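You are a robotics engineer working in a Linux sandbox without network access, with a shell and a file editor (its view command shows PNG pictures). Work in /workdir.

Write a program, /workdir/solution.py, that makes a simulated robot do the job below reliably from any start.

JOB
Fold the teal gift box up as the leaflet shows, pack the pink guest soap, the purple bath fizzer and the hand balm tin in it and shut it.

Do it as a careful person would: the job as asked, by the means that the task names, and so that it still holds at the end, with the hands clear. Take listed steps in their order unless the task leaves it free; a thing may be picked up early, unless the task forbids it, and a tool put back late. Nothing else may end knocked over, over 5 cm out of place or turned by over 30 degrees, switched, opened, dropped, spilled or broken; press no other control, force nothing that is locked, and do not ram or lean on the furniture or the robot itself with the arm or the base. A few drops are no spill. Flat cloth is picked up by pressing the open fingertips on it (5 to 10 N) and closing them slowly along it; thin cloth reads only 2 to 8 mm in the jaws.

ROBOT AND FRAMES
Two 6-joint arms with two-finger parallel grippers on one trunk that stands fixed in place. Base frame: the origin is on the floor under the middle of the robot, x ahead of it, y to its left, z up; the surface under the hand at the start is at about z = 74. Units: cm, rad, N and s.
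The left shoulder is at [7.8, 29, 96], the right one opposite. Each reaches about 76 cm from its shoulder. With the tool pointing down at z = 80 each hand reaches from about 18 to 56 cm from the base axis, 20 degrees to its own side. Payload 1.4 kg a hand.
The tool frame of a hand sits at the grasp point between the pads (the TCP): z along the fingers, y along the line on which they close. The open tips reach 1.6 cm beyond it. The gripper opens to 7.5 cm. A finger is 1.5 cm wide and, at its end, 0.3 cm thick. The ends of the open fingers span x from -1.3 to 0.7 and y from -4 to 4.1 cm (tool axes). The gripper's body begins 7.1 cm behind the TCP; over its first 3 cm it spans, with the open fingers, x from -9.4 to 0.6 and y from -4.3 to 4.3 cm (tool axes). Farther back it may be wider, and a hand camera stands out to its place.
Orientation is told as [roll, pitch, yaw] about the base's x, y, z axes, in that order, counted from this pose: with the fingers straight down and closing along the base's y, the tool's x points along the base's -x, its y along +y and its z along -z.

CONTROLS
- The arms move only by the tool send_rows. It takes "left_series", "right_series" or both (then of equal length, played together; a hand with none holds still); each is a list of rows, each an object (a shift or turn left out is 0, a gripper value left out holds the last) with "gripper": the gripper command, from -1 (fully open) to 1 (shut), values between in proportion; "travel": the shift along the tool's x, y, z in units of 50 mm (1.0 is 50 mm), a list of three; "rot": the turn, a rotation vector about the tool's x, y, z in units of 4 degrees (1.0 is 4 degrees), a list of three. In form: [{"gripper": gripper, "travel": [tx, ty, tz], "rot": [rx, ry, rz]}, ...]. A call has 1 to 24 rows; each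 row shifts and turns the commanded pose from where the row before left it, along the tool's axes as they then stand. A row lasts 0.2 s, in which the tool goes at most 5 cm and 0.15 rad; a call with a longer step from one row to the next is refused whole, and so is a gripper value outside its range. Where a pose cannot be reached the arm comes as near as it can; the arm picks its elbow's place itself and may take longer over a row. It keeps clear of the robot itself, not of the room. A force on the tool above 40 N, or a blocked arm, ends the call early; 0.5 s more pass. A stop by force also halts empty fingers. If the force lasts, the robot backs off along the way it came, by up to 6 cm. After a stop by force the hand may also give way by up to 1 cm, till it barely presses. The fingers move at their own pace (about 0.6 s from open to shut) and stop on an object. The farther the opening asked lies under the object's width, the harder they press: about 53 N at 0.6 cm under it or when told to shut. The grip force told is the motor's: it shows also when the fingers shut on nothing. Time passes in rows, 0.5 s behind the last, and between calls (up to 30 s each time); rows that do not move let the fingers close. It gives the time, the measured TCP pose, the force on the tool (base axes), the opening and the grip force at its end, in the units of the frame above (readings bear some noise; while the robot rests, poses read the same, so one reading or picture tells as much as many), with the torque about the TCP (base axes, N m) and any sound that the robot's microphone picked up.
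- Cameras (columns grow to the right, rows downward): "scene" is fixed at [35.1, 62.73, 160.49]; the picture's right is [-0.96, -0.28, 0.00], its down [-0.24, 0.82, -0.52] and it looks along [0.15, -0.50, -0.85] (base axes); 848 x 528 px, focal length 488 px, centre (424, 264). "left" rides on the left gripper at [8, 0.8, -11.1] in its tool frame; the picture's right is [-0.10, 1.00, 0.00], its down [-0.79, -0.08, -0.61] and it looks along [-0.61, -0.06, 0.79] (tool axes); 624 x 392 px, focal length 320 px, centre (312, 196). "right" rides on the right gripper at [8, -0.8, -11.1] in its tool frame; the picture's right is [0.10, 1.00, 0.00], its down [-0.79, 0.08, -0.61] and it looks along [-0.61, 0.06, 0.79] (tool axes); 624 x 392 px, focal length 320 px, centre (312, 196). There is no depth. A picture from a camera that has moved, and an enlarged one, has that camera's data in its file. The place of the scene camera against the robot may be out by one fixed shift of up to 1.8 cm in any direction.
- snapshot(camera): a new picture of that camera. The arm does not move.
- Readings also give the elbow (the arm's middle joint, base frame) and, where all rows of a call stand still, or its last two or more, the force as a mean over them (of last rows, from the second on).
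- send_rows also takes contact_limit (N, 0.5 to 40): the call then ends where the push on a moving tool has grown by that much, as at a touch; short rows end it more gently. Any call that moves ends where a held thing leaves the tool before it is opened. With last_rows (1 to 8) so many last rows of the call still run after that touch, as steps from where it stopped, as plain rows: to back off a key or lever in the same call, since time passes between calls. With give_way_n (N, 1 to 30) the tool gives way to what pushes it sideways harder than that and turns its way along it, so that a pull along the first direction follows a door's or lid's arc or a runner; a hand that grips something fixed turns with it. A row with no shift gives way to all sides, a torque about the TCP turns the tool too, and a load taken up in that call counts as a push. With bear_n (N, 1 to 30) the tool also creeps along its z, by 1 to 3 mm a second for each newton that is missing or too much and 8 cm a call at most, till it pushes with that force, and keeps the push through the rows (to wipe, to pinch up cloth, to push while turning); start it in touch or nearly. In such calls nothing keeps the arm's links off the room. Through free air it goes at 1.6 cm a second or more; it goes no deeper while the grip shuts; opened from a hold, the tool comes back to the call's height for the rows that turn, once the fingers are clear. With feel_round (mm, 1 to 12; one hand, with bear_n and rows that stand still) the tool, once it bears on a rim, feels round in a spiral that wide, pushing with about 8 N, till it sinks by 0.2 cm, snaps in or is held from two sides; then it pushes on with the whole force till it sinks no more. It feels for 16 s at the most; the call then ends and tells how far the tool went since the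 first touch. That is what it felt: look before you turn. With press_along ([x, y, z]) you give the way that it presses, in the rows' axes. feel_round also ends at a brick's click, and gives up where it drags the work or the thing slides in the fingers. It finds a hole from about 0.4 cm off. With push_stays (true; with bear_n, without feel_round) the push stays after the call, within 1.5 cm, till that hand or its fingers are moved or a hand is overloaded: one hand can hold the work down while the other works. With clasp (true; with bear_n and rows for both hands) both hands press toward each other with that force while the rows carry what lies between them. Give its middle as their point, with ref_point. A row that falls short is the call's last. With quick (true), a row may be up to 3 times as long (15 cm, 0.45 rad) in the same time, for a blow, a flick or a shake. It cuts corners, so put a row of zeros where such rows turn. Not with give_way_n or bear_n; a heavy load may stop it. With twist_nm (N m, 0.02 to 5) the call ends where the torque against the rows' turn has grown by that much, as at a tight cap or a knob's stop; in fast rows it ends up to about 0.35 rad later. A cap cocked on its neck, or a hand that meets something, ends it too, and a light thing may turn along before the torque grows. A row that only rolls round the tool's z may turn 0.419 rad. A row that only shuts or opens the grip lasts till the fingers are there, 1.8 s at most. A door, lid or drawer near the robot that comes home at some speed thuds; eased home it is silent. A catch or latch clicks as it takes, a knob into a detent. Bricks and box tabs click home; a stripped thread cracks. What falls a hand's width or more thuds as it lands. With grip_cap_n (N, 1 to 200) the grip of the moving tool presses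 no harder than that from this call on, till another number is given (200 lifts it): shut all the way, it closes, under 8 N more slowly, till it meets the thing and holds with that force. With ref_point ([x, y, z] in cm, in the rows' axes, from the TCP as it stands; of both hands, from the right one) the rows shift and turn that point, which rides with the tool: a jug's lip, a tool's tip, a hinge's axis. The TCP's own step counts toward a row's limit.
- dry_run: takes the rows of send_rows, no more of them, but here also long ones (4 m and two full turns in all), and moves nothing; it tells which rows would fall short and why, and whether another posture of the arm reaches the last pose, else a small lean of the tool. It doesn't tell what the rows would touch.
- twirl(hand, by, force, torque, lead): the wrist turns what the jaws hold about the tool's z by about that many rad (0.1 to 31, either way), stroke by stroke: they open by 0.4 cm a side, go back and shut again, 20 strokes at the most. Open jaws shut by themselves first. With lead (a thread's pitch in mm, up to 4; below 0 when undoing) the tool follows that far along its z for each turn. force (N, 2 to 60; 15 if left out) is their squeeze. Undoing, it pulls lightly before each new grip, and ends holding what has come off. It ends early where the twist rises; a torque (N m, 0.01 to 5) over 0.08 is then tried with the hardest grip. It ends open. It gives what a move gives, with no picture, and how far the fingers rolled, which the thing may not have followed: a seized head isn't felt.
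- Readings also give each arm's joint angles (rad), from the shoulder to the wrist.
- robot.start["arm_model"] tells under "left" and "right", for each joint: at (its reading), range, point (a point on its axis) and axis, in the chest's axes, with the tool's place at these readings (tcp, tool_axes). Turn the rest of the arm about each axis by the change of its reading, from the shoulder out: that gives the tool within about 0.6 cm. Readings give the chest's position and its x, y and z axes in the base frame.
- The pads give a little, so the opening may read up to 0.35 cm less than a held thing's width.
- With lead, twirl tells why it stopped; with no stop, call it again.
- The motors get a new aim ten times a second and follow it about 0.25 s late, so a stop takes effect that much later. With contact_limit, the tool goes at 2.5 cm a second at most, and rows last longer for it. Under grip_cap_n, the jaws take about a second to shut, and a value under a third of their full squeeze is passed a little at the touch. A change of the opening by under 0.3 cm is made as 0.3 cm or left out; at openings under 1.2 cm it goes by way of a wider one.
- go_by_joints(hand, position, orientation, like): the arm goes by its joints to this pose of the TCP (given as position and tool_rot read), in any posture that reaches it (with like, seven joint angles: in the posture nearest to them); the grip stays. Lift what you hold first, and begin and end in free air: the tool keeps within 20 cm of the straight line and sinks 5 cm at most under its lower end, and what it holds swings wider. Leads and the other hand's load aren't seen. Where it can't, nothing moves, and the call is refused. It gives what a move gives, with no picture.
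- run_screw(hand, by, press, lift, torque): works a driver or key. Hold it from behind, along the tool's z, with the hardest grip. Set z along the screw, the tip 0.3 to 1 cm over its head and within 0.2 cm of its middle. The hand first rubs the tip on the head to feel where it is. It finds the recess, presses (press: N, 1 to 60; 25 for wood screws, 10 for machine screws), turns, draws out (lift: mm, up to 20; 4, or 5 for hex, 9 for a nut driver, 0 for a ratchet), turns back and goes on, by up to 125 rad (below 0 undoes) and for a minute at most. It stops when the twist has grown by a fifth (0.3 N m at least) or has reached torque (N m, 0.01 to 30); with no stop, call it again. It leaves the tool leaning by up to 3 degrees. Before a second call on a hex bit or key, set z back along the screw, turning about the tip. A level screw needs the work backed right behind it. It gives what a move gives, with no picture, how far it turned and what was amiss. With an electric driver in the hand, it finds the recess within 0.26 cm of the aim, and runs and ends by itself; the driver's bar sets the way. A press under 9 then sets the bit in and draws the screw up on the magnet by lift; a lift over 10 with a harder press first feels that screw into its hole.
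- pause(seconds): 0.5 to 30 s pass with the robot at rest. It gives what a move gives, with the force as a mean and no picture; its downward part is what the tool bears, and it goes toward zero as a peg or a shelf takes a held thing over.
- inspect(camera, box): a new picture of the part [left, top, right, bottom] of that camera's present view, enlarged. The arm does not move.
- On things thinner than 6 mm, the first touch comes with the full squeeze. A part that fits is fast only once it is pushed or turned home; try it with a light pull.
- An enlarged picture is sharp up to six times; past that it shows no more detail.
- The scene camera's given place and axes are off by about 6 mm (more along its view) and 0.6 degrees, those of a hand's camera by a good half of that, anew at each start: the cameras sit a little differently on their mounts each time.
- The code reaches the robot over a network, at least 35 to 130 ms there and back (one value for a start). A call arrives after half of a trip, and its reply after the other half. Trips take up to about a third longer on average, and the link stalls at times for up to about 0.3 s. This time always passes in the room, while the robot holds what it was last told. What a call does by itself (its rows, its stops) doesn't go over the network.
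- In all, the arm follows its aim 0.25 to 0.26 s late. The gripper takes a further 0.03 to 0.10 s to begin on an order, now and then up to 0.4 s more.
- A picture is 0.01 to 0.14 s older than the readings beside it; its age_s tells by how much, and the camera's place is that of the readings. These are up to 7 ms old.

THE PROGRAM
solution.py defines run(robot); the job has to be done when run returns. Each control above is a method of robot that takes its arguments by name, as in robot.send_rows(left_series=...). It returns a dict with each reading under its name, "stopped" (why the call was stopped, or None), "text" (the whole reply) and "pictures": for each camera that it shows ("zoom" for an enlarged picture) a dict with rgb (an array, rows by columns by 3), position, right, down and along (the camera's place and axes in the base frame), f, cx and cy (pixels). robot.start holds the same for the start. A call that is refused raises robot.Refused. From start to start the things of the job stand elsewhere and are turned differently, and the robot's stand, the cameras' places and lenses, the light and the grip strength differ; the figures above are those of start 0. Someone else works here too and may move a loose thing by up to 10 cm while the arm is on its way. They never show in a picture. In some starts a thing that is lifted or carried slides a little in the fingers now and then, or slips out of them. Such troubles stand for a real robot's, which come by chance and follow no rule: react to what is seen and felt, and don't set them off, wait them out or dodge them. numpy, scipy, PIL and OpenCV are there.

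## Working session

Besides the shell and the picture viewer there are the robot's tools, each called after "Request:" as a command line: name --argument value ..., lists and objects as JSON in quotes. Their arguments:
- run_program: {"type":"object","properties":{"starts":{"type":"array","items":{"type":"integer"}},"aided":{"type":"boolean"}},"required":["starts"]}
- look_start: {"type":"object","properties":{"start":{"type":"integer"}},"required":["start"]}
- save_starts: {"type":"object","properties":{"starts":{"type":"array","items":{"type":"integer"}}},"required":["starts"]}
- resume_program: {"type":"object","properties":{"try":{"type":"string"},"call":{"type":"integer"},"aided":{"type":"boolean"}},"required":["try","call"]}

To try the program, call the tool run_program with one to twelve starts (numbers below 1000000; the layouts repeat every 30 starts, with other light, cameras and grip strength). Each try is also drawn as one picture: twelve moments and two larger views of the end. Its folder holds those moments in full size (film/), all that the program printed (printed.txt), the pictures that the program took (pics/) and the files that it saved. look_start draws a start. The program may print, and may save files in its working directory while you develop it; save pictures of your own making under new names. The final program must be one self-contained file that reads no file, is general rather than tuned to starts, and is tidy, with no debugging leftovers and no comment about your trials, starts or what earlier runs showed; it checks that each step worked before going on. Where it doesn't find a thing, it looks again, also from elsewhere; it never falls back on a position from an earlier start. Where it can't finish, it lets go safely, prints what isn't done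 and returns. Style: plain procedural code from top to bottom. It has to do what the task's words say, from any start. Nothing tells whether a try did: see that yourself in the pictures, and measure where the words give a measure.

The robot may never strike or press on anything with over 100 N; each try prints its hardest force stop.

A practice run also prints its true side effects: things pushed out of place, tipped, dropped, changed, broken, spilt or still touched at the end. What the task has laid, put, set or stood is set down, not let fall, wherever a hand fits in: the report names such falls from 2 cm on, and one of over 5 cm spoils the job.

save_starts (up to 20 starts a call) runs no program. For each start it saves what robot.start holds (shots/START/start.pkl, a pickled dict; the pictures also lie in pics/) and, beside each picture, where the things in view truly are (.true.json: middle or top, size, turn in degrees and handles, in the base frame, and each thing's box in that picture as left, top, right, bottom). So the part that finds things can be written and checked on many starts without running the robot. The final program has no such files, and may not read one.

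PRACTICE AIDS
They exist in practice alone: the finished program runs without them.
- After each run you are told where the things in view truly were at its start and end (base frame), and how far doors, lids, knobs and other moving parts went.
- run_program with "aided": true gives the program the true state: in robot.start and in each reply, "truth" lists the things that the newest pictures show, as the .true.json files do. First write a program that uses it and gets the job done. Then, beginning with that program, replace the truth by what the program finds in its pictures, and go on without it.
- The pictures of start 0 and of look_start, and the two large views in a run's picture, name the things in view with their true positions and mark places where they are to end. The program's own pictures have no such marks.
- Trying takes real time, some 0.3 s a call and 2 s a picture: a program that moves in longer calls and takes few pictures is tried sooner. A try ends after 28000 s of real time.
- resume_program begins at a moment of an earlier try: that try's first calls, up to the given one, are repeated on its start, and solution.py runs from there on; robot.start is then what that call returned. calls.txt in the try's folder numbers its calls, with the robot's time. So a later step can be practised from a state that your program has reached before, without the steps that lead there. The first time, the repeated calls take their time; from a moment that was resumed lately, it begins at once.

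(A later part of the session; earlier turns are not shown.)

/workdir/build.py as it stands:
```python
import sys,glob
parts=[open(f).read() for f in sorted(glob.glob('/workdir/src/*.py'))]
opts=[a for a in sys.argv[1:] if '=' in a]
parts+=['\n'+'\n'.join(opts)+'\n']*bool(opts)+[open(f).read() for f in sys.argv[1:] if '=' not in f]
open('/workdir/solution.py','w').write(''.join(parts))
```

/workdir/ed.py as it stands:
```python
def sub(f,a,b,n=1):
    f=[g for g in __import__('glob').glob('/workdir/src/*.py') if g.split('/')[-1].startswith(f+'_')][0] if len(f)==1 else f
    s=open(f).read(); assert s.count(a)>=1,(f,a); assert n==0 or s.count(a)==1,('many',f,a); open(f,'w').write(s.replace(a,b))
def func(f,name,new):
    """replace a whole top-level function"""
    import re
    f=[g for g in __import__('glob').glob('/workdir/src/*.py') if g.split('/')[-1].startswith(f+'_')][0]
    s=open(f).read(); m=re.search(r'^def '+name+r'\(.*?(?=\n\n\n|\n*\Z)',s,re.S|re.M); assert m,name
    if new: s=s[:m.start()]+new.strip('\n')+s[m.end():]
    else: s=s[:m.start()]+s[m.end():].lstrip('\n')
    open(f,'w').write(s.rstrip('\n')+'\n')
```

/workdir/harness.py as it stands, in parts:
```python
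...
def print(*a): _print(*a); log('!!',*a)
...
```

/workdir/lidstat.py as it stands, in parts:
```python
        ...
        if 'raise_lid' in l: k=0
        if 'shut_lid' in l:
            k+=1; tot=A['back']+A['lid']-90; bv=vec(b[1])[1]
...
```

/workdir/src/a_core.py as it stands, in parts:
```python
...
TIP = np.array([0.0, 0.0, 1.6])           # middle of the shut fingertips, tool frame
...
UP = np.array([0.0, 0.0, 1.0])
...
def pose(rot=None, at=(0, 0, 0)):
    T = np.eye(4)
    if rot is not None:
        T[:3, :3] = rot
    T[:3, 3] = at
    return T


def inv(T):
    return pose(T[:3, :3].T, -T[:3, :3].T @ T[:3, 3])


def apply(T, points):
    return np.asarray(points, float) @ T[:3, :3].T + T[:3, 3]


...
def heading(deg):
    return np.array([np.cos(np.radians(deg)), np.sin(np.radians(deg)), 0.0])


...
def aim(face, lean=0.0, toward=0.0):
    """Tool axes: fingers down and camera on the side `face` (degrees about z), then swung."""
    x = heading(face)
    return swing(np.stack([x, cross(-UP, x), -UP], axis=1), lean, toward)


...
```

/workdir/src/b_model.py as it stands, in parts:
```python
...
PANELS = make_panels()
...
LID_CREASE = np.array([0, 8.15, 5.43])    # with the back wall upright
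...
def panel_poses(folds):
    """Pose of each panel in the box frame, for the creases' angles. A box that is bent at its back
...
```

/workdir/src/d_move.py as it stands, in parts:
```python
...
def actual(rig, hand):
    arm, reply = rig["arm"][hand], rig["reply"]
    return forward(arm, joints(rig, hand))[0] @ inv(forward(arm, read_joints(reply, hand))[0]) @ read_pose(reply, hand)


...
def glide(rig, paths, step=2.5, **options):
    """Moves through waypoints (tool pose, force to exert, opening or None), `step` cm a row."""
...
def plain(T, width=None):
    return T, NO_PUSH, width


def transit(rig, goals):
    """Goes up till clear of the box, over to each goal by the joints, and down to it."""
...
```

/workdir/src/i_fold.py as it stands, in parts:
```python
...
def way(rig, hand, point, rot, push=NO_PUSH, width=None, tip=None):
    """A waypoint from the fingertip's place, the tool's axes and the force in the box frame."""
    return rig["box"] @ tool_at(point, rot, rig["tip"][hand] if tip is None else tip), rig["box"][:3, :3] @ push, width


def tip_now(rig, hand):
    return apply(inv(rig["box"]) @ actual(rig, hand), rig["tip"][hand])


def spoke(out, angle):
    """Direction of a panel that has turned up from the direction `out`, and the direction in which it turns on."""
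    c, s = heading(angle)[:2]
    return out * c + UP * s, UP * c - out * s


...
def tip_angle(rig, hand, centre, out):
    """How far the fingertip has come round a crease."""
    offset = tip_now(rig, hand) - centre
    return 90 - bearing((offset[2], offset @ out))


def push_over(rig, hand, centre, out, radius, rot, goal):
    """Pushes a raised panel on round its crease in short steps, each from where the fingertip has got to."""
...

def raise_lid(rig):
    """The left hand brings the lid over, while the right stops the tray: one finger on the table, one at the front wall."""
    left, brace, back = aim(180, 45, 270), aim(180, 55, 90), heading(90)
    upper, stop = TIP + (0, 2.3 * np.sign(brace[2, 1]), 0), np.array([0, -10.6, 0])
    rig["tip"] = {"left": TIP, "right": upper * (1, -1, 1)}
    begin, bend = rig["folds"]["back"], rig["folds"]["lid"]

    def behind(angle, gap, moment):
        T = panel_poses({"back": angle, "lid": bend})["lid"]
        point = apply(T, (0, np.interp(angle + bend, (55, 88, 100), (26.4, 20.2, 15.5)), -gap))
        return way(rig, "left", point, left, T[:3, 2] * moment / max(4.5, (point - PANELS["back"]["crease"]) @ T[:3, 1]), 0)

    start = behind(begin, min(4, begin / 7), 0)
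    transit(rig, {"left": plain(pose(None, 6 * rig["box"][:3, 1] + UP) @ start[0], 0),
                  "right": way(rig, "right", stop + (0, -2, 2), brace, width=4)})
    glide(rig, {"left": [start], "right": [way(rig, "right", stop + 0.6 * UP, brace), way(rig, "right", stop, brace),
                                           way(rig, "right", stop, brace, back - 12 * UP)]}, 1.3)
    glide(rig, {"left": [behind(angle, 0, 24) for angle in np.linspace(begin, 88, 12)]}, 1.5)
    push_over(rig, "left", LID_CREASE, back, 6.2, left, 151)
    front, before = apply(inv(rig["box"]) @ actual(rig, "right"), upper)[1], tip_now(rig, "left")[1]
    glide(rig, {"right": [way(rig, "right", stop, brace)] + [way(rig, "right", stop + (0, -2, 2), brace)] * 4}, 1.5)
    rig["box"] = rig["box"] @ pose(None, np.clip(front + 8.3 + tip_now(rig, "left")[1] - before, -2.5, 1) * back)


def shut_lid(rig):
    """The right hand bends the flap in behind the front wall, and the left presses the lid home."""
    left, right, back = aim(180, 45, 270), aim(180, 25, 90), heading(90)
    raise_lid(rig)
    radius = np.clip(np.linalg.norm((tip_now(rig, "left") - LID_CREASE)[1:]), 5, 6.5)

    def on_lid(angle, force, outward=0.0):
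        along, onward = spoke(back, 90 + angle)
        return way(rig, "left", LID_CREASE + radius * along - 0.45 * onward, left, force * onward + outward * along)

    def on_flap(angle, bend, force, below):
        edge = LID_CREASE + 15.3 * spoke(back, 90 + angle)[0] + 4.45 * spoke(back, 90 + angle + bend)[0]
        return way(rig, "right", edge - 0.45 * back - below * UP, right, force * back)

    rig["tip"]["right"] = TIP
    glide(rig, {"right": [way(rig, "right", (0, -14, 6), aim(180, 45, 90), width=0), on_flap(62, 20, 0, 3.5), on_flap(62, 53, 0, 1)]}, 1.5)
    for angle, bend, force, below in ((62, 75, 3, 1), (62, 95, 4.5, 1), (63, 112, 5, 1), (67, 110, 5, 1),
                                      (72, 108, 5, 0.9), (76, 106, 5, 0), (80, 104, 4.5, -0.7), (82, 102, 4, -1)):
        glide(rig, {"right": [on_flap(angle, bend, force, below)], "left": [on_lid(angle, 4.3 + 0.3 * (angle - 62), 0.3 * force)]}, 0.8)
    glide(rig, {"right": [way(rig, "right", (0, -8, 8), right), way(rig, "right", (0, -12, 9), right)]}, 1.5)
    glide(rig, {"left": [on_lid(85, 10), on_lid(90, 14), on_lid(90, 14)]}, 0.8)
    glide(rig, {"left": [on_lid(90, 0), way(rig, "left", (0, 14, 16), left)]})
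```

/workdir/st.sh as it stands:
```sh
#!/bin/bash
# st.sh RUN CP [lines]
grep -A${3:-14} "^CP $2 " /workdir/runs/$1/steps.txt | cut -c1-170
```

```bash
cd /workdir && cat > /tmp/e.py <<'EOF'
from ed import *
sub('i','''push_over(rig, "left", LID_CREASE, back, 6.2, left, 151)''','''push_over(rig, "left", LID_CREASE, back, 6.2, left, 148)''')
sub('i','''    rig["tip"]["right"] = TIP
    glide(rig, {"right": [way(rig, "right", (0, -14, 6), aim(180, 45, 90), width=0), on_flap(62, 20, 0, 3.5), on_flap(62, 53, 0, 1)]}, 1.5)
    for angle, bend, force, below in ((62, 75, 3, 1), (62, 95, 4.5, 1), (63, 112, 5, 1), (67, 110, 5, 1),
''','''    def lid_angle():
        return tip_angle(rig, "left", LID_CREASE, back) - 86.5

    for force in (2, 1, 0, -1):           # a lid that has sunk too far is let up again
        if lid_angle() > 65:
            glide(rig, {"left": [on_lid(60, force)]}, 0.8)
    begin, rig["tip"]["right"] = np.clip(lid_angle(), 57, 66), TIP
    glide(rig, {"right": [way(rig, "right", (0, -14, 6), aim(180, 45, 90), width=0), on_flap(begin, 20, 0, 3.5)]}, 1.5)
    glide(rig, {"right": [on_flap(begin, 53, 0, 1), on_flap(begin, 72, 2.5, 1)]}, 0.8)
    for angle, bend, force, below in ((begin, 95, 4.5, 1), (max(begin, 63), 112, 5, 1), (67, 110, 5, 1),
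''')
EOF
PYTHONPATH=. python3 /tmp/e.py && python3 build.py "RESUME=('082_start28','7.0')" RELOOK=1 harness.py
```

```text
(no output)
```

Request:
resume_program --try "081_start28" --call 437 --aided true

```text
start 28: the program ran to its end; ended at 978 s after 31 calls; force stops 0; side effects: none; picture: runs/084_start28/film.png
truly, at the start (base frame, cm): teal gift box middle [39.7, 27.4, 74.1], turned 31.0 degrees; pink guest soap middle [34.3, -5.8, 75.2], turned -86.0 degrees; teal gift box inside top [39.6, 27.5, 74.3], turned 31.0 degrees; purple bath fizzer middle [47.7, -1.5, 75.1], turned 93.0 degrees; hand balm tin middle [63.7, 10.9, 75.0], turned 24.0 degrees; teal gift box left side middle [29.2, 21.0, 74.1], turned to 0.0 degrees (shut 90.0, open 0.0); teal gift box left back ear middle [23.6, 30.2, 74.1], turned to 0.0 degrees (shut 90.0, open 0.0); teal gift box left front ear middle [34.8, 11.8, 74.1], turned to -0.0 degrees (shut 90.0, open 0.0); teal gift box back wall middle [34.1, 36.6, 74.1], turned to -0.0 degrees (shut 90.0, open 0.0); teal gift box front wall middle [45.3, 18.1, 74.1], turned to -0.0 degrees (shut 90.0, open 0.0); teal gift box wall top middle [46.9, 15.5, 74.1], turned to -0.0 degrees (shut 90.0, open 0.0); teal gift box inner wall middle [48.4, 13.0, 74.1], turned to -0.0 degrees (shut 90.0, open 0.0); teal gift box left lid wing middle [19.0, 39.9, 74.1], turned to 0.0 degrees (shut 90.0, open 0.0); teal gift box right side middle [50.3, 33.7, 74.1], turned to -0.0 degrees (shut 90.0, open 0.0); teal gift box lid middle [28.8, 45.5, 74.1], turned to -0.0 degrees (shut 90.0, open 0.0); teal gift box right back ear middle [44.7, 42.9, 74.1], turned to 0.0 degrees (shut 90.0, open 0.0)
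truly, at the end (base frame, cm): teal gift box left lid wing middle [32.5, -5.7, 77.2], turned to 98.3 degrees (shut 90.0, open 0.0); teal gift box left side middle [31.8, -6.1, 76.8], turned to 89.7 degrees (shut 90.0, open 0.0); teal gift box lid middle [41.4, -4.7, 79.3], turned to 93.6 degrees (shut 90.0, open 0.0); teal gift box left back ear middle [34.1, 1.9, 76.8], turned to 89.5 degrees (shut 90.0, open 0.0); teal gift box wall top middle [42.1, -13.2, 79.5], turned to 84.6 degrees (shut 90.0, open 0.0); teal gift box lid flap middle [42.0, -12.4, 76.9], turned to 86.2 degrees (shut 90.0, open 0.0); teal gift box inner wall middle [42.0, -12.8, 76.9], turned to 94.5 degrees (shut 90.0, open 0.0); teal gift box front wall middle [42.1, -13.6, 76.8], turned to 89.5 degrees (shut 90.0, open 0.0); teal gift box back wall middle [40.8, 2.8, 76.8], turned to 87.7 degrees (shut 90.0, open 0.0); teal gift box right side middle [51.1, -4.6, 76.8], turned to 89.7 degrees (shut 90.0, open 0.0)
truly, parts that move: teal gift box left side turns from 90 (shut) to 0 (open) degrees: 0 at the start, 0 to 89.7 on the way, 89.7 at the end; teal gift box left back ear turns from 90 (shut) to 0 (open) degrees: 0 at the start, 0 to 90.1 on the way, 89.5 at the end; teal gift box left front ear turns from 90 (shut) to 0 (open) degrees: -0 at the start, -0 to -0 on the way, -0 at the end; teal gift box back wall turns from 90 (shut) to 0 (open) degrees: -0 at the start, -0 to 90.5 on the way, 87.7 at the end; teal gift box front wall turns from 90 (shut) to 0 (open) degrees: -0 at the start, -0 to 89.5 on the way, 89.5 at the end; teal gift box wall top turns from 90 (shut) to 0 (open) degrees: -0 at the start, -0 to 84.6 on the way, 84.6 at the end; teal gift box inner wall turns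 from 90 (shut) to 0 (open) degrees: -0 at the start, -0 to 94.6 on the way, 94.5 at the end; teal gift box left lid wing turns from 90 (shut) to 0 (open) degrees: 0 at the start, 0 to 99 on the way, 98.3 at the end
The box is folded, packed and shut.
```

```bash
cd /workdir && python3 lidstat.py 84; python3 build.py "RESUME=('082_start28','7.0')" "RELOOK={'back':89,'lid':92,'flap':86}" harness.py
```

```text
084 28 | tip59 r5.8 lid66 fl62 b0.2 [66 62 up0.5] [66 107 up0.9] [83 113 up1.3] ez3.0 b0.3 OK
```

Request:
resume_program --try "081_start28" --call 464 --aided true

```text
start 28: the program ran to its end; ended at 1081 s after 67 calls; force stops 0; side effects: none; picture: runs/085_start28/film.png
truly, at the start (base frame, cm): teal gift box middle [39.7, 27.4, 74.1], turned 31.0 degrees; pink guest soap middle [34.3, -5.8, 75.2], turned -86.0 degrees; teal gift box inside top [39.6, 27.5, 74.3], turned 31.0 degrees; purple bath fizzer middle [47.7, -1.5, 75.1], turned 93.0 degrees; hand balm tin middle [63.7, 10.9, 75.0], turned 24.0 degrees; teal gift box left side middle [29.2, 21.0, 74.1], turned to 0.0 degrees (shut 90.0, open 0.0); teal gift box left back ear middle [23.6, 30.2, 74.1], turned to 0.0 degrees (shut 90.0, open 0.0); teal gift box left front ear middle [34.8, 11.8, 74.1], turned to -0.0 degrees (shut 90.0, open 0.0); teal gift box back wall middle [34.1, 36.6, 74.1], turned to -0.0 degrees (shut 90.0, open 0.0); teal gift box front wall middle [45.3, 18.1, 74.1], turned to -0.0 degrees (shut 90.0, open 0.0); teal gift box wall top middle [46.9, 15.5, 74.1], turned to -0.0 degrees (shut 90.0, open 0.0); teal gift box inner wall middle [48.4, 13.0, 74.1], turned to -0.0 degrees (shut 90.0, open 0.0); teal gift box left lid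 wing middle [19.0, 39.9, 74.1], turned to 0.0 degrees (shut 90.0, open 0.0); teal gift box right side middle [50.3, 33.7, 74.1], turned to -0.0 degrees (shut 90.0, open 0.0); teal gift box lid middle [28.8, 45.5, 74.1], turned to -0.0 degrees (shut 90.0, open 0.0); teal gift box right back ear middle [44.7, 42.9, 74.1], turned to 0.0 degrees (shut 90.0, open 0.0)
truly, at the end (base frame, cm): teal gift box left lid wing middle [32.3, -4.3, 77.2], turned to 98.4 degrees (shut 90.0, open 0.0); teal gift box left side middle [31.6, -4.8, 76.8], turned to 89.7 degrees (shut 90.0, open 0.0); teal gift box lid middle [41.2, -3.2, 79.2], turned to 94.2 degrees (shut 90.0, open 0.0); teal gift box wall top middle [42.0, -11.7, 79.5], turned to 85.1 degrees (shut 90.0, open 0.0); teal gift box left back ear middle [33.8, 3.3, 76.8], turned to 89.5 degrees (shut 90.0, open 0.0); teal gift box inner wall middle [42.0, -11.3, 76.9], turned to 94.1 degrees (shut 90.0, open 0.0); teal gift box lid flap middle [41.9, -10.9, 76.7], turned to 85.6 degrees (shut 90.0, open 0.0); teal gift box front wall middle [42.0, -12.0, 76.8], turned to 89.5 degrees (shut 90.0, open 0.0); teal gift box back wall middle [40.4, 4.3, 76.8], turned to 87.8 degrees (shut 90.0, open 0.0); teal gift box right side middle [50.8, -2.9, 76.8], turned to 89.7 degrees (shut 90.0, open 0.0)
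truly, parts that move: teal gift box left side turns from 90 (shut) to 0 (open) degrees: 0 at the start, 0 to 89.7 on the way, 89.7 at the end; teal gift box left back ear turns from 90 (shut) to 0 (open) degrees: 0 at the start, 0 to 91.8 on the way, 89.5 at the end; teal gift box left front ear turns from 90 (shut) to 0 (open) degrees: -0 at the start, -0 to -0 on the way, -0 at the end; teal gift box back wall turns from 90 (shut) to 0 (open) degrees: -0 at the start, -0 to 90.5 on the way, 87.8 at the end; teal gift box front wall turns from 90 (shut) to 0 (open) degrees: -0 at the start, -0 to 90.5 on the way, 89.5 at the end; teal gift box wall top turns from 90 (shut) to 0 (open) degrees: -0 at the start, -0 to 85.1 on the way, 85.1 at the end; teal gift box inner wall turns from 90 (shut) to 0 (open) degrees: -0 at the start, -0 to 94.6 on the way, 94.1 at the end; teal gift box left lid wing turns from 90 (shut) to 0 (open) degrees: 0 at the start, 0 to 99 on the way, 98.4 at the end
Trouble with the lid: back at 46 degrees, lid at 59 degrees.
Trouble with the lid: back at 47 degrees, lid at 58 degrees.
The box is folded, packed and shut.
```

```bash
cd /workdir && python3 lidstat.py 85
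```

```text
085 28 | tip50 r1.4 lid76 fl32 b0.3 [76 32 up2.7] [75 32 up0.6] [87 26 up1.6] ez4.5 b-0.5 X | tip62 r4.5 lid73 fl36 b0.5 [71 49 up0.7] [73 84 up1.9] ez5.8 b0.7 X | tip64 r4.5 lid75 fl38 b0.3 [68 38 up-0.5] [71 120 up-0.6]
```

```bash
cd /workdir && ./st.sh 085_start28 7.1 70 | sed 's/ t0//; s/shut_lid/s/; s/\[-\?0\.[0-9]\? /[/g; s/ b[e][+-]=[0-9]*//g' | awk '/s:2[3-9]|s:3/{n++; if(n>4) next} /raise_lid/{n=0} {print}' | cut -c1-120
```

```text
CP 7.1 call 432 t977 the lid
 984 raise_lid:15 L[15.7 6.9] F[-1.2 -1.] R[-10.9 -0.1] F[1.7 -11.6] box[0.5] 0 side-=89 fe-=90 back=51 front=90 top=85 
 988 raise_lid:17 L[7.1 6.3] F[-3.6 -5.3] box[0.4] 0 back=90 lid=76
 990 raise_lid:20 R[-12.3 1.8] F[-1.1 1.] box[0.4] 0 
 992 s:21 R[-9.6 10.7] F[-0.2 -0.1] box[0.3] 0 
 993 s:22 R[-7.4 10.5] F[1.1 -1.5] box[0.3] 0 
 995 s:25 R[-5. 10.] F[1.5 -2.2] L[4. 7.4] F[-0.4 -0.3] box[-0.5] 0 back=86
 996 s:25 R[-3.6 8.7] F[1.1 -1.7] L[3.8 7.4] F[-1. -1.1] box[-0.5] 0 lid=79
 997 s:25 R[-3.8 7.8] F[0.9 -1.5] L[3.9 6.7] F[-2.2 -2.6] box[-0.5] 0 lid=83
 998 s:25 R[-3.9 6.4] F[0.4 -0.6] L[3.7 6.3] F[-1.6 -3.7] box[-0.5] 0 back=88 lid=89
 look451 [41.6 -4.6] 5 ag0.92 err[-0.3] -0.0 back=46/51 lid=59/53 flap=13/32
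!! Trouble with the lid: back at 46 degrees, lid at 59 degrees.
 1017 raise_lid:15 L[15.6 7.] F[-1. -1.2] R[-11. -0.1] F[2.1 -11.8] box[0.5] 0
 1020 raise_lid:17 L[6.8 6.4] F[-2.3 -4.2] box[0.3] 0 back=90 lid=71
 1022 push_over:10 L[3.6 7.1] F[-2.7 -2.4] box[0.3] 0 lid=77 flap=38
 1024 raise_lid:20 R[-12.4 1.7] F[-0.7 0.9] box[0.4] 0 flap=36
 1025 s:19 L[4.2 7.5] F[-0.4 -0.6] box[0.5] 0 back=86
 1026 s:19 L[4.2 7.6] F[-0.1 -0.2] box[0.5] 0 lid=75
 1028 s:21 R[-10.5 9.1] F[0.2 -0.5] box[0.5] 0 
 1029 s:22 R[-8.3 8.9] F[2. -2.1] box[0.5] 0 flap=49
 1030 s:25 R[-7. 7.8] F[4.3 -2.2] L[4.1 7.5] F[-3.9 -3.8] box[0.7] 0 lid=77 flap=79
 1032 s:25 R[-6.9 7.7] F[7.3 -5.3] L[4.1 7.5] F[-4. -3.6] box[0.7] 0 flap=84
 1032 s:25 R[-6.9 7.7] F[8. -6.7] L[4.1 7.5] F[-5. -5.2] box[0.7] 0 
 1033 s:25 R[-6.9 7.7] F[1.6 9.3 -9.3] L[4.2 7.5] F[-6.2 -8.] box[0.7] 0 
 look473 [41.5 -4.2] 5 ag0.92 err[-0.3] 0.4 back=47/51 lid=58/53 flap=16/32
!! Trouble with the lid: back at 47 degrees, lid at 58 degrees.
 1052 raise_lid:15 L[15.5 7.2] F[-1.1 -1.6] R[-11. -0.1] F[2.1 -12.1] box[0.5] -0 
 1056 raise_lid:17 L[6.7 6.5] F[-2.2 -4.2] box[0.3] -0 back=90 lid=71
 1057 push_over:10 L[4. 7.] F[-4. -3.] box[0.3] 1 lid=77 flap=39
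 1059 raise_lid:20 R[-12.5 1.6] F[-0.6 0.7] box[0.3] 1 flap=38
 1060 s:19 L[4.1 7.4] F[0.2 0.3] box[0.3] 1 back=88
 1061 s:19 L[4.3 7.5] F[-0.1 0.2] box[0.3] 1 lid=74
 1062 s:19 L[4.4 7.7] F[-0.7 -0.3] box[0.3] 1 back=86 lid=72
 1064 s:21 R[-10.7 9.4] F[0.8 0.4] box[0.3] 1 
 1065 s:22 R[-9.3 9.] F[3.9 -1.7] box[0.3] 1 lid=70 flap=57
 1066 s:25 R[-7. 7.9] F[4. 0.2] L[4.3 8.2] F[-5.3 -5.5] box[0.3] 1 back=88 lid=64 flap=97
 1067 s:25 R[-5.3 7.4] F[3.4 0.4] L[4.2 8.2] F[-5.4 -5.3] box[0.3] 1 flap=121
 1068 s:25 R[-5.2 6.6] F[3.1 0.5] L[4. 7.9] F[-5.1 -6.] box[0.3] 1 back=90 lid=66 flap=124
 1069 s:25 R[-5.7 5.4] F[3.3 0.2] L[3.8 7.6] F[-5.3 -7.8] box[0.3] 1 lid=71 flap=120
 look496 [41.7 -4.3] 5 ag0.92 err[-0.2] -0.3 back=87/88 lid=92/94 flap=86/86
!! The box is folded, packed and shut.
END wall 166 cpu 4
```

```bash
cd /workdir && cat > /tmp/e.py <<'EOF'
from ed import *
sub('i','''    for force in (2, 1, 0, -1):           # a lid that has sunk too far is let up again
        if lid_angle() > 65:
            glide(rig, {"left": [on_lid(60, force)]}, 0.8)
    begin, rig["tip"]["right"] = np.clip(lid_angle(), 57, 66), TIP
''','''    drooping = rig["folds"]["lid"] > 25
    for force in (2, 1, 0):               # a lid that has sunk too far is let up again
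        if drooping or lid_angle() > 65:
            glide(rig, {"left": [on_lid(60, force)]}, 0.8)
    begin, rig["tip"]["right"] = np.clip(lid_angle() + 4 * drooping, 57, 70), TIP
''')
sub('i','''on_flap(begin, 72, 2.5, 1)''','''on_flap(min(begin, 66), 72, 2.5, 1)''')
sub('i','''((begin, 95, 4.5, 1), (max(begin, 63), 112, 5, 1),''','''((min(begin, 63), 95, 4.5, 1), (63, 112, 5, 1),''')
sub('i','''4.3 + 0.3 * (angle - 62)''','''4.3 + 0.35 * (angle - 62)''')
EOF
PYTHONPATH=. python3 /tmp/e.py && python3 build.py "RESUME=('082_start28','7.0')" "RELOOK={'back':89,'lid':92,'flap':86}" harness.py
sed -i "s/if 'shut_lid' in l:/if 'shut_lid' in l and (k or r):/" lidstat.py
```

```text
(no output)
```

Request:
resume_program --try "081_start28" --call 464 --aided true

```text
start 28: the program ran to its end; ended at 1013 s after 26 calls; force stops 0; side effects: none; picture: runs/086_start28/film.png
truly, at the start (base frame, cm): teal gift box middle [39.7, 27.4, 74.1], turned 31.0 degrees; pink guest soap middle [34.3, -5.8, 75.2], turned -86.0 degrees; teal gift box inside top [39.6, 27.5, 74.3], turned 31.0 degrees; purple bath fizzer middle [47.7, -1.5, 75.1], turned 93.0 degrees; hand balm tin middle [63.7, 10.9, 75.0], turned 24.0 degrees; teal gift box left side middle [29.2, 21.0, 74.1], turned to 0.0 degrees (shut 90.0, open 0.0); teal gift box left back ear middle [23.6, 30.2, 74.1], turned to 0.0 degrees (shut 90.0, open 0.0); teal gift box left front ear middle [34.8, 11.8, 74.1], turned to -0.0 degrees (shut 90.0, open 0.0); teal gift box back wall middle [34.1, 36.6, 74.1], turned to -0.0 degrees (shut 90.0, open 0.0); teal gift box front wall middle [45.3, 18.1, 74.1], turned to -0.0 degrees (shut 90.0, open 0.0); teal gift box wall top middle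 [46.9, 15.5, 74.1], turned to -0.0 degrees (shut 90.0, open 0.0); teal gift box inner wall middle [48.4, 13.0, 74.1], turned to -0.0 degrees (shut 90.0, open 0.0); teal gift box left lid wing middle [19.0, 39.9, 74.1], turned to 0.0 degrees (shut 90.0, open 0.0); teal gift box right side middle [50.3, 33.7, 74.1], turned to -0.0 degrees (shut 90.0, open 0.0); teal gift box lid middle [28.8, 45.5, 74.1], turned to -0.0 degrees (shut 90.0, open 0.0); teal gift box right back ear middle [44.7, 42.9, 74.1], turned to 0.0 degrees (shut 90.0, open 0.0)
truly, at the end (base frame, cm): teal gift box left side middle [31.6, -5.0, 76.8], turned to 89.7 degrees (shut 90.0, open 0.0); teal gift box left lid wing middle [32.3, -4.5, 77.1], turned to 98.4 degrees (shut 90.0, open 0.0); teal gift box lid middle [41.1, -3.5, 79.1], turned to 94.6 degrees (shut 90.0, open 0.0); teal gift box wall top middle [41.9, -12.0, 79.5], turned to 84.7 degrees (shut 90.0, open 0.0); teal gift box left back ear middle [33.8, 3.0, 76.8], turned to 89.5 degrees (shut 90.0, open 0.0); teal gift box inner wall middle [41.8, -11.7, 76.9], turned to 94.4 degrees (shut 90.0, open 0.0); teal gift box lid flap middle [41.8, -11.2, 76.6], turned to 85.2 degrees (shut 90.0, open 0.0); teal gift box front wall middle [41.9, -12.4, 76.8], turned to 89.5 degrees (shut 90.0, open 0.0); teal gift box back wall middle [40.5, 4.0, 76.8], turned to 87.8 degrees (shut 90.0, open 0.0); teal gift box right side middle [50.8, -3.4, 76.8], turned to 89.7 degrees (shut 90.0, open 0.0)
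truly, parts that move: teal gift box left side turns from 90 (shut) to 0 (open) degrees: 0 at the start, 0 to 89.7 on the way, 89.7 at the end; teal gift box left back ear turns from 90 (shut) to 0 (open) degrees: 0 at the start, 0 to 90 on the way, 89.5 at the end; teal gift box left front ear turns from 90 (shut) to 0 (open) degrees: -0 at the start, -0 to -0 on the way, -0 at the end; teal gift box back wall turns from 90 (shut) to 0 (open) degrees: -0 at the start, -0 to 90.5 on the way, 87.8 at the end; teal gift box front wall turns from 90 (shut) to 0 (open) degrees: -0 at the start, -0 to 90.4 on the way, 89.5 at the end; teal gift box wall top turns from 90 (shut) to 0 (open) degrees: -0 at the start, -0 to 84.7 on the way, 84.7 at the end; teal gift box inner wall turns from 90 (shut) to 0 (open) degrees: -0 at the start, -0 to 94.6 on the way, 94.4 at the end; teal gift box left lid wing turns from 90 (shut) to 0 (open) degrees: 0 at the start, 0 to 98.5 on the way, 98.4 at the end
The box is folded, packed and shut.
```

```bash
cd /workdir && python3 lidstat.py 86; python3 build.py "RESUME=('082_start26','7.0')" "RELOOK={'back':89,'lid':92,'flap':86}" harness.py
```

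```text
086 28 | tip59 r4.2 lid70 fl37 b0.4 [66 57 up-1.3] [60 114 up-1.6] [80 113 up0.4] ez3.8 b0.3 OK
```

Request:
resume_program --try "081_start26" --call 428 --aided true

```text
start 26: the program ran to its end; ended at 1124 s after 122 calls; force stops 0; side effects: none; picture: runs/087_start26/film.png
truly, at the start (base frame, cm): teal gift box middle [50.8, 4.2, 74.1], turned 9.0 degrees; pink guest soap middle [41.8, -34.9, 75.2], turned 50.0 degrees; teal gift box inside top [50.7, 4.4, 74.3], turned 9.0 degrees; purple bath fizzer middle [25.2, -24.2, 75.1], turned 33.0 degrees; hand balm tin middle [59.9, -20.6, 75.0], turned 75.0 degrees; teal gift box left side middle [38.6, 2.3, 74.1], turned to 0.0 degrees (shut 90.0, open 0.0); teal gift box left back ear middle [36.9, 12.9, 74.1], turned to 0.0 degrees (shut 90.0, open 0.0); teal gift box left front ear middle [40.3, -8.3, 74.1], turned to -0.0 degrees (shut 90.0, open 0.0); teal gift box left lid wing middle [36.3, 23.7, 74.1], turned to 0.0 degrees (shut 90.0, open 0.0); teal gift box back wall middle [49.1, 14.9, 74.1], turned to -0.0 degrees (shut 90.0, open 0.0); teal gift box inner wall middle [53.4, -12.3, 74.1], turned to -0.0 degrees (shut 90.0, open 0.0); teal gift box wall top middle [52.9, -9.4, 74.1], turned to -0.0 degrees (shut 90.0, open 0.0); teal gift box lid middle [47.5, 25.1, 74.1], turned to 0.0 degrees (shut 90.0, open 0.0); teal gift box front wall middle [52.4, -6.5, 74.1], turned to -0.0 degrees (shut 90.0, open 0.0); teal gift box lid flap middle [46.0, 34.8, 74.1], turned to 0.0 degrees (shut 90.0, open 0.0); teal gift box right back ear middle [61.2, 16.7, 74.1], turned to 0.0 degrees (shut 90.0, open 0.0)
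truly, at the end (base frame, cm): teal gift box middle [41.5, -8.5, 74.1], turned 2.0 degrees; pink guest soap middle [41.2, -4.7, 75.5], turned 2.0 degrees; teal gift box inside top [41.5, -8.3, 74.3], turned 2.0 degrees; purple bath fizzer middle [36.0, -11.5, 75.4], turned 15.0 degrees; hand balm tin middle [46.6, -11.0, 75.3], turned 77.0 degrees; teal gift box left lid wing middle [32.0, -0.9, 85.7], turned to 87.8 degrees (shut 90.0, open 0.0); teal gift box lid flap middle [41.3, -2.2, 94.0], turned to 58.1 degrees (shut 90.0, open 0.0); teal gift box lid middle [41.2, 1.4, 85.7], turned to 51.2 degrees (shut 90.0, open 0.0); teal gift box left side middle [31.8, -8.8, 76.8], turned to 89.0 degrees (shut 90.0, open 0.0); teal gift box left back ear middle [34.5, -0.7, 76.9], turned to 86.4 degrees (shut 90.0, open 0.0); teal gift box wall top middle [41.8, -16.4, 79.5], turned to 85.5 degrees (shut 90.0, open 0.0); teal gift box inner wall middle [41.8, -16.0, 76.9], turned to 93.7 degrees (shut 90.0, open 0.0); teal gift box front wall middle [41.8, -16.7, 76.8], turned to 89.5 degrees (shut 90.0, open 0.0); teal gift box back wall middle [41.2, 1.3, 76.2], turned to 50.5 degrees (shut 90.0, open 0.0); teal gift box right lid wing middle [50.1, -0.3, 85.7], turned to 98.5 degrees (shut 90.0, open 0.0); teal gift box right back ear middle [48.0, -0.3, 76.8], turned to 86.5 degrees (shut 90.0, open 0.0)
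truly, parts that move: teal gift box left side turns from 90 (shut) to 0 (open) degrees: 0 at the start, 0 to 161.7 on the way, 89 at the end; teal gift box left back ear turns from 90 (shut) to 0 (open) degrees: 0 at the start, -78.9 to 159.4 on the way, 86.4 at the end; teal gift box left front ear turns from 90 (shut) to 0 (open) degrees: -0 at the start, -78.9 to 147.9 on the way, 89.6 at the end; teal gift box left lid wing turns from 90 (shut) to 0 (open) degrees: 0 at the start, 0 to 171.8 on the way, 87.8 at the end; teal gift box back wall turns from 90 (shut) to 0 (open) degrees: -0 at the start, -1.1 to 90.5 on the way, 50.5 at the end; teal gift box inner wall turns from 90 (shut) to 0 (open) degrees: -0 at the start, -0 to 104.1 on the way, 93.7 at the end; teal gift box wall top turns from 90 (shut) to 0 (open) degrees: -0 at the start, -0.1 to 97 on the way, 85.5 at the end; teal gift box lid turns from 90 (shut) to 0 (open) degrees: 0 at the start, -1.1 to 86.9 on the way, 51.2 at the end
Trouble with the lid: back at 38 degrees, lid at 66 degrees.
Trouble with the lid: back at 38 degrees, lid at 64 degrees.
Trouble with the lid: back at 33 degrees, lid at 66 degrees.
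Trouble with moving the box: the card isn't in the fingers.
Trouble with the lid: back at 34 degrees, lid at 65 degrees.
Stopped, since the lid didn't work. Not done: shutting the box.
```

```bash
cd /workdir && python3 lidstat.py 87; python3 build.py
```

```text
087 26 | tip65 r4.1 lid55 fl47 b-1.6 [52 56 up-6.1] [39 108 up-6.1] [53 117 up-5.9] ez10.3 b-2.0 X | tip62 r4.2 lid55 fl52 b-1.3 [53 60 up-5.5] [41 112 up-5.5] [57 118 up-5.0] ez9.3 b-1.8 X | tip61 r4.3 lid54 fl56 b-1.5 [54 61 up-4.8]
```

```bash
cd /workdir && grep -m1 look runs/087_start26/log.txt; ./st.sh 087_start26 7.1 22 | sed 's/ t0//; s/shut_lid/s/' | cut -c1-150;  ./st.sh 082_start26 7.1 11 | grep -v push_over | sed 's/ t0//; s/shut_lid/s/' | cut -c1-150
```

```text
 look386 [41.1 -5.3] 3 ag0.94 err[-0.1 -0.3] -0.5 back=38/51 lid=66/50 flap=16/47
CP 7.1 call 386 t919 the lid
 927 raise_lid:15 L[0.1 15.8 6.3] F[-0.3 0.3 0.2] R[-0.1 -10.9 -0.2] F[-0. 1.8 -12.3] box[0.1 0.3] 1 side-=89 be-=87 fe-=90 wing-=98 back=51 inner=94 
 931 raise_lid:17 L[-0.2 7.2 5.8] F[0.1 -3.7 -4.9] box[0.1 0.1] 1 be-=90 back=90 lid=72 be+=90
 933 raise_lid:20 R[-0.3 -12.5 1.6] F[-0.1 -0.9 1.1] box[0.1 0.1] 1 
 934 s:20 L[-0.3 4.5 7.] F[-0.3 0.2 0.4] box[-0.1 -1.6] -0 back=88 lid=59
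 935 s:20 L[-0.2 4.4 7.1] F[-0.3 0.5 0.8] box[-0.1 -1.6] -0 
 936 s:20 L[-0.2 4.4 7.2] F[-0. 0.6 1.4] box[-0.1 -1.6] -0 back=86
 938 s:22 R[-0.1 -11.1 6.9] F[-0.1 -0.6 0.8] box[-0.1 -1.6] -0 
 939 s:23 R[-0.2 -8.8 7.4] F[-0.1 1.5 -0.4] box[-0.1 -1.6] -0 lid=56 flap=56
 940 s:26 R[-0. -6.7 7.7] F[-0.3 2.8 -1.2] L[-0.1 4.2 7.6] F[0.3 -4.3 -4.4] box[-0. -1.8] 1 back=90 lid=42 flap=89
 941 s:26 R[-0. -5.2 7.5] F[-0.3 2.9 -1.3] L[-0.1 4.1 7.8] F[0.3 -4.2 -4.2] box[-0.1 -2.] -0 lid=39 flap=108
 942 s:26 R[-0.1 -5.2 6.8] F[0.1 2.6 -1.] L[-0.1 4. 7.7] F[0.2 -5.1 -5.9] box[-0.1 -2.] 1 lid=42 flap=114
 944 s:26 R[-0. -5.4 5.4] F[-0.1 2.4 -0.5] L[-0.1 3.8 7.5] F[0.3 -5.3 -7.9] box[-0.1 -2.] 1 lid=47 flap=120
 944 s:26 R[-0. -5.5 5.3] F[-0.1 2.1 -0.2] L[-0.1 3.8 7.5] F[0.3 -6. -10.4] box[-0.1 -2.] 1 
 945 s:26 R[-0.1 -5.9 4.7] F[0. 2.2 -0.2] L[-0. 3.7 7.4] F[0.4 -6. -12.6] box[-0.1 -2.] 1 lid=51
 946 s:26 R[-0. -6.3 4.4] F[-0.1 2.2 -0.2] L[-0.1 3.6 7.3] F[0.5 -5.9 -13.7] box[-0.1 -2.] 1 lid=53 flap=117
 948 s:27 R[-0.2 -12.4 8.1] F[0.2 -0.2 3.1] box[-0.1 -2.] 1 lid=69 flap=49
 949 s:28 L[-0.1 3.2 6.6] F[0.6 -1.8 -15.5] box[-0.1 -2.] 1 back=89 lid=72 flap=39
 951 s:29 L[-0.1 14.1 15.] F[-0.2 1.5 2.] box[-0.1 -2.] 1 back=50 lid=49 flap=52
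 look408 [41.2 -7.5] 3 ag0.94 err[0. -0.2] -0.2 back=38/50 lid=66/49 flap=35/52
!! Trouble with the lid: back at 38 degrees, lid at 66 degrees.
 964 raise_lid:15 L[-0.1 15.9 6.2] F[-0.3 0.3 0.] R[0. -11. -0.2] F[-0. 2. -12.6] box[-0. 0.2] 0 be-=86 be+=86
 967 raise_lid:17 L[-0.3 7.2 5.9] F[-0. -3.7 -5.4] box[-0. 0.1] -1 be-=90 back=90 lid=68 be+=90
CP 7.1 call 383 t856 the lid
 863 raise_lid:15 L[-0.1 26.5 4.4] F[0.6 -1.5 -1.2] R[0.3 -10.9 -0.2] F[0.7 2. -12.5] box[0.2 0.2] 1 
 869 raise_lid:17 L[-0.2 8.6 13.] F[0.3 -3.1 -1.7] box[0.2 0.2] 1 be-=89 back=86 lid=5
 877 raise_lid:20 R[0.2 -12.3 1.7] F[0.4 -0.9 0.3] box[0.2 0.2] 1 
 880 s:15 R[0.3 -9.8 9.4] F[0.4 -0. 0.2] box[0.2 0.1] 1 be+=90
```

```bash
cd /workdir && cat > /tmp/e.py <<'EOF'
import re
p='/workdir/src/i_fold.py'
s=open(p).read()
a=s.index('def raise_lid(rig):')
new='''def lid_angle(rig):
    """How far the lid leans over the tray, from where the left fingertips are on it."""
    return tip_angle(rig, "left", LID_CREASE, heading(90)) - 86.5


def on_lid(rig, radius, angle, force, outward=0.0):
    along, onward = spoke(heading(90), 90 + angle)
    return way(rig, "left", LID_CREASE + radius * along - 0.45 * onward, aim(180, 45, 270), force * onward + outward * along)


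def raise_lid(rig):
    """The left hand brings the lid over, while the right stops the tray: one finger on the table, one at the front wall.
    Gives the lid's angle."""
    left, brace, back = aim(180, 45, 270), aim(180, 55, 90), heading(90)
    upper, stop = TIP + (0, 2.3 * np.sign(brace[2, 1]), 0), np.array([0, -10.6, 0])
    rig["tip"] = {"left": TIP, "right": upper * (1, -1, 1)}
    begin, bend = rig["folds"]["back"], rig["folds"]["lid"]
    drooping = bend > 25

    def behind(angle, gap, moment):
        T = panel_poses({"back": angle, "lid": bend})["lid"]
        point = apply(T, (0, np.interp(angle + bend, (55, 88, 100), (26.4, 20.2, 15.5)), -gap))
        return way(rig, "left", point, left, T[:3, 2] * moment / max(4.5, (point - PANELS["back"]["crease"]) @ T[:3, 1]), 0)

    start = behind(begin, min(4, begin / 7), 0)
    transit(rig, {"left": plain(pose(None, 6 * rig["box"][:3, 1] + UP) @ start[0], 0),
                  "right": way(rig, "right", stop + (0, -2, 2), brace, width=4)})
    glide(rig, {"left": [start], "right": [way(rig, "right", stop + 0.6 * UP, brace), way(rig, "right", stop, brace),
                                           way(rig, "right", stop, brace, back - 12 * UP)]}, 1.3)
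    glide(rig, {"left": [behind(angle, 0, 24) for angle in np.linspace(begin, 88, 12)] + [on_lid(rig, 6.2, 58, 2, 2)] * drooping}, 1.5)
    push_over(rig, "left", LID_CREASE, back, 6.2, left, 148)
    for force in (2, 1, 0):               # a lid that has sunk too far is let up again
        if lid_angle(rig) > 65:
            glide(rig, {"left": [on_lid(rig, 6.2, 58, force)]}, 0.8)
    front, before = apply(inv(rig["box"]) @ actual(rig, "right"), upper)[1], tip_now(rig, "left")[1]
    glide(rig, {"right": [way(rig, "right", stop, brace)] + [way(rig, "right", stop + (0, -2, 2), brace)] * 4}, 1.5)
    rig["box"] = rig["box"] @ pose(None, np.clip(front + 8.3 + tip_now(rig, "left")[1] - before, -2.5, 1) * back)
    return lid_angle(rig) + 3 * drooping


def shut_lid(rig):
    """The right hand bends the flap in behind the front wall by its edge, and the left presses the lid home."""
    right, back = aim(180, 25, 90), heading(90)
    begin = np.clip(raise_lid(rig), 57, 69)
    radius = np.clip(np.linalg.norm((tip_now(rig, "left") - LID_CREASE)[1:]), 5, 6.5)

    def on_flap(angle, bend, force, below):
        edge = LID_CREASE + 15.3 * spoke(back, 90 + angle)[0] + 4.45 * spoke(back, 90 + angle + bend)[0]
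        return way(rig, "right", edge - 0.45 * back - below * UP, right, force * back)

    rig["tip"]["right"] = TIP
    glide(rig, {"right": [way(rig, "right", (0, -14, 6), aim(180, 45, 90), width=0), on_flap(begin, 20, 0, 3.5)]}, 1.5)
    glide(rig, {"right": [on_flap(begin, 53, 0, 1), on_flap(min(begin, 66), 72, 2.5, 1)]}, 0.8)
    for angle, bend, force, below in ((min(begin, 63), 95, 4.5, 1), (63, 112, 5, 1), (67, 110, 5, 1), (72, 108, 5, 0.9),
                                      (76, 106, 5, 0), (80, 104, 4.5, -0.7), (82, 102, 4, -1)):
        glide(rig, {"right": [on_flap(angle, bend, force, below)],
                    "left": [on_lid(rig, radius, angle, 4.3 + 0.35 * (angle - 62), 0.3 * force)]}, 0.8)
    for force in (14, 17, 20):            # the flap's edge may cling to the finger
        if lid_angle(rig) < 76:
            glide(rig, {"left": [on_lid(rig, radius, 82, force)]}, 0.8)
    glide(rig, {"right": [way(rig, "right", (0, -8, 8), right), way(rig, "right", (0, -12, 9), right)]}, 1.5)
    glide(rig, {"left": [on_lid(rig, radius, angle, 14) for angle in (85, 90, 90)]}, 0.8)
    glide(rig, {"left": [on_lid(rig, radius, 90, 0), way(rig, "left", (0, 14, 16), aim(180, 45, 270))]})
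'''
tail=s[s.index('way(rig, "left", (0, 14, 16), left)]})\n')+len('way(rig, "left", (0, 14, 16), left)]})\n'):]
open(p,'w').write(s[:a]+new+tail)
EOF
python3 /tmp/e.py
# tip angle against the true lid angle at the end of the tuck, in earlier runs
python3 - <<'EOF'
import re,glob,numpy as np
out=[]
for d in sorted(glob.glob('/workdir/runs/*/steps.txt')):
    if int(d.split('/')[3][:3])<70: continue
    A={};prev=None
    for l in open(d):
        if 'shut_lid' in l and 'L[' not in l and prev: out.append(prev); 
        if 'look' not in l[:6]:
            for n,v in re.findall(r'(\w+[+-]?)=(-?\d+)(?= |$)',l.strip()): A[n]=int(v)
        prev=None
        if 'shut_lid' in l and 'L[' in l and 'R[' in l:
            L=[float(x) for x in re.search(r'L\[([^\]]*)\]',l)[1].split()]
            prev=(A['back']+A['lid']-90,round(np.degrees(np.arctan2(8.15-L[1],L[2]-5.43))+3.5))
print(*[f"{a}:{b}" for a,b in sorted(out)])
EOF
python3 build.py "RESUME=('082_start26','7.0')" "RELOOK={'back':89,'lid':92,'flap':86}" harness.py
```

```text
53:71 57:71 57:71 57:72 73:66 77:77 78:77 78:79 79:77 79:79 80:74 80:78 80:80 80:80 82:76 82:79 82:83 83:79 83:80 83:80 83:82 83:83 84:82 84:82 84:82 84:83 84:83 84:84 84:85 85:81 85:82 85:82 85:83 85:84 85:85 85:85 85:85 86:81 86:83 87:83 88:82 88:82 88:83 92:88 92:88 92:89 93:88 93:89
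```

Request:
resume_program --try "081_start26" --call 428 --aided true

```text
start 26: the program crashed; ended at 927 s after 5 calls; force stops 0; side effects: none; picture: runs/088_start26/film.png
truly, at the start (base frame, cm): teal gift box middle [50.8, 4.2, 74.1], turned 9.0 degrees; pink guest soap middle [41.8, -34.9, 75.2], turned 50.0 degrees; teal gift box inside top [50.7, 4.4, 74.3], turned 9.0 degrees; purple bath fizzer middle [25.2, -24.2, 75.1], turned 33.0 degrees; hand balm tin middle [59.9, -20.6, 75.0], turned 75.0 degrees; teal gift box left side middle [38.6, 2.3, 74.1], turned to 0.0 degrees (shut 90.0, open 0.0); teal gift box left back ear middle [36.9, 12.9, 74.1], turned to 0.0 degrees (shut 90.0, open 0.0); teal gift box left front ear middle [40.3, -8.3, 74.1], turned to -0.0 degrees (shut 90.0, open 0.0); teal gift box left lid wing middle [36.3, 23.7, 74.1], turned to 0.0 degrees (shut 90.0, open 0.0); teal gift box back wall middle [49.1, 14.9, 74.1], turned to -0.0 degrees (shut 90.0, open 0.0); teal gift box inner wall middle [53.4, -12.3, 74.1], turned to -0.0 degrees (shut 90.0, open 0.0); teal gift box wall top middle [52.9, -9.4, 74.1], turned to -0.0 degrees (shut 90.0, open 0.0); teal gift box lid middle [47.5, 25.1, 74.1], turned to 0.0 degrees (shut 90.0, open 0.0); teal gift box front wall middle [52.4, -6.5, 74.1], turned to -0.0 degrees (shut 90.0, open 0.0); teal gift box lid flap middle [46.0, 34.8, 74.1], turned to 0.0 degrees (shut 90.0, open 0.0); teal gift box right back ear middle [61.2, 16.7, 74.1], turned to 0.0 degrees (shut 90.0, open 0.0)
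truly, at the end (base frame, cm): teal gift box middle [41.1, -5.4, 74.1], turned 3.0 degrees; purple bath fizzer middle [35.6, -8.8, 75.4], turned 16.0 degrees; teal gift box front wall middle [41.4, -13.6, 76.8], turned to 89.5 degrees (shut 90.0, open 0.0); teal gift box inner wall middle [41.4, -12.9, 76.9], turned to 93.8 degrees (shut 90.0, open 0.0); teal gift box wall top middle [41.4, -13.2, 79.5], turned to 85.4 degrees (shut 90.0, open 0.0); teal gift box lid middle [40.6, 4.7, 85.8], turned to 49.9 degrees (shut 90.0, open 0.0); teal gift box back wall middle [40.6, 4.4, 76.2], turned to 50.8 degrees (shut 90.0, open 0.0); teal gift box left back ear middle [33.9, 2.3, 76.8], turned to 86.6 degrees (shut 90.0, open 0.0); teal gift box right back ear middle [47.5, 2.9, 76.8], turned to 86.6 degrees (shut 90.0, open 0.0); teal gift box left lid wing middle [31.8, 2.2, 85.7], turned to 98.5 degrees (shut 90.0, open 0.0); teal gift box right lid wing middle [49.6, 3.0, 85.7], turned to 98.6 degrees (shut 90.0, open 0.0); teal gift box left side middle [31.4, -5.8, 76.8], turned to 89.1 degrees (shut 90.0, open 0.0); teal gift box right side middle [50.8, -5.0, 76.8], turned to 89.1 degrees (shut 90.0, open 0.0); teal gift box lid flap middle [40.8, 1.4, 94.5], turned to 46.9 degrees (shut 90.0, open 0.0)
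truly, parts that move: teal gift box left side turns from 90 (shut) to 0 (open) degrees: 0 at the start, 0 to 89.1 on the way, 89.1 at the end; teal gift box left back ear turns from 90 (shut) to 0 (open) degrees: 0 at the start, 0 to 86.6 on the way, 86.6 at the end; teal gift box left front ear turns from 90 (shut) to 0 (open) degrees: -0 at the start, -0 to -0 on the way, -0 at the end; teal gift box left lid wing turns from 90 (shut) to 0 (open) degrees: 0 at the start, 0 to 98.5 on the way, 98.5 at the end; teal gift box back wall turns from 90 (shut) to 0 (open) degrees: -0 at the start, -0 to 50.8 on the way, 50.8 at the end; teal gift box inner wall turns from 90 (shut) to 0 (open) degrees: -0 at the start, -0 to 93.8 on the way, 93.8 at the end; teal gift box wall top turns from 90 (shut) to 0 (open) degrees: -0 at the start, -0 to 85.4 on the way, 85.4 at the end; teal gift box lid turns from 90 (shut) to 0 (open) degrees: 0 at the start, 0 to 49.9 on the way, 49.9 at the end
Traceback (most recent call last):
  File "solution.py", line 1848, in <lambda>
    f=G_[name]; G_[name]=lambda *a,**k: g(f,*a,**k)
                                        ~^^^^^^^^^^
  File "solution.py", line 1956, in _
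    try: f(Count(robot))
         ~^^^^^^^^^^^^^^
  File "solution.py", line 1803, in run
    stage(rig)
    ~~~~~^^^^^
  File "solution.py", line 1848, in <lambda>
    f=G_[name]; G_[name]=lambda *a,**k: g(f,*a,**k)
                                        ~^^^^^^^^^^
  File "solution.py", line 1952, in _
    f(rig)
    ~^^^^^
  File "solution.py", line 1792, in shut
    carry_out(rig, "the lid", lambda: shut_lid(rig), {"back": (80, 89, 100), "lid": (85, 92, 180), "flap": (0, 86, 180)},
    ~~~~~~~~~^^^^^^^^^^^^^^^^^^^^^^^^^^^^^^^^^^^^^^^^^^^^^^^^^^^^^^^^^^^^^^^^^^^^^^^^^^^^^^^^^^^^^^^^^^^^^^^^^^^^^^^^^^^^
  File "solution.py", line 1848, in <lambda>
    f=G_[name]; G_[name]=lambda *a,**k: g(f,*a,**k)
                                        ~^^^^^^^^^^
  File "solution.py", line 1941, in _
    f(rig,what,*a,**k)
    ~^^^^^^^^^^^^^^^^^
  File "solution.py", line 877, in carry_out
    work()
    ~~~~^^
  File "solution.py", line 1792, in <lambda>
    carry_out(rig, "the lid", lambda: shut_lid(rig), {"back": (80, 89, 100), "lid": (85, 92, 180), "flap": (0, 86, 180)},
                                      ~~~~~~~~^^^^^
  File "solution.py", line 1684, in shut_lid
    begin = np.clip(raise_lid(rig), 57, 69)
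                    ~~~~~~~~~^^^^^
  File "solution.py", line 1670, in raise_lid
    glide(rig, {"left": [behind(angle, 0, 24) for angle in np.linspace(begin, 88, 12)] + [on_lid(rig, 6.2, 58, 2, 2)] * drooping}, 1.5)
                                                                                         ~~~~~~~~~~~~~~~~~~~~~~~~~~~~~^~~~~~~~~~
TypeError: can't multiply sequence by non-int of type 'numpy.bool'
```

```bash
cd /workdir && python3 lidstat.py 88; python3 build.py
```

```text
(no output)
```

```bash
cd /workdir && cat > /tmp/e.py <<'EOF'
from ed import *
sub('i',''' + [on_lid(rig, 6.2, 58, 2, 2)] * drooping}, 1.5)
''','''}, 1.5)
    if drooping:
        glide(rig, {"left": [on_lid(rig, 6.2, 58, 2, 2)]}, 1)
''')
EOF
PYTHONPATH=. python3 /tmp/e.py; python3 build.py "RESUME=('082_start26','7.0')" "RELOOK={'back':89,'lid':92,'flap':86}" harness.py
```

```text
(no output)
```

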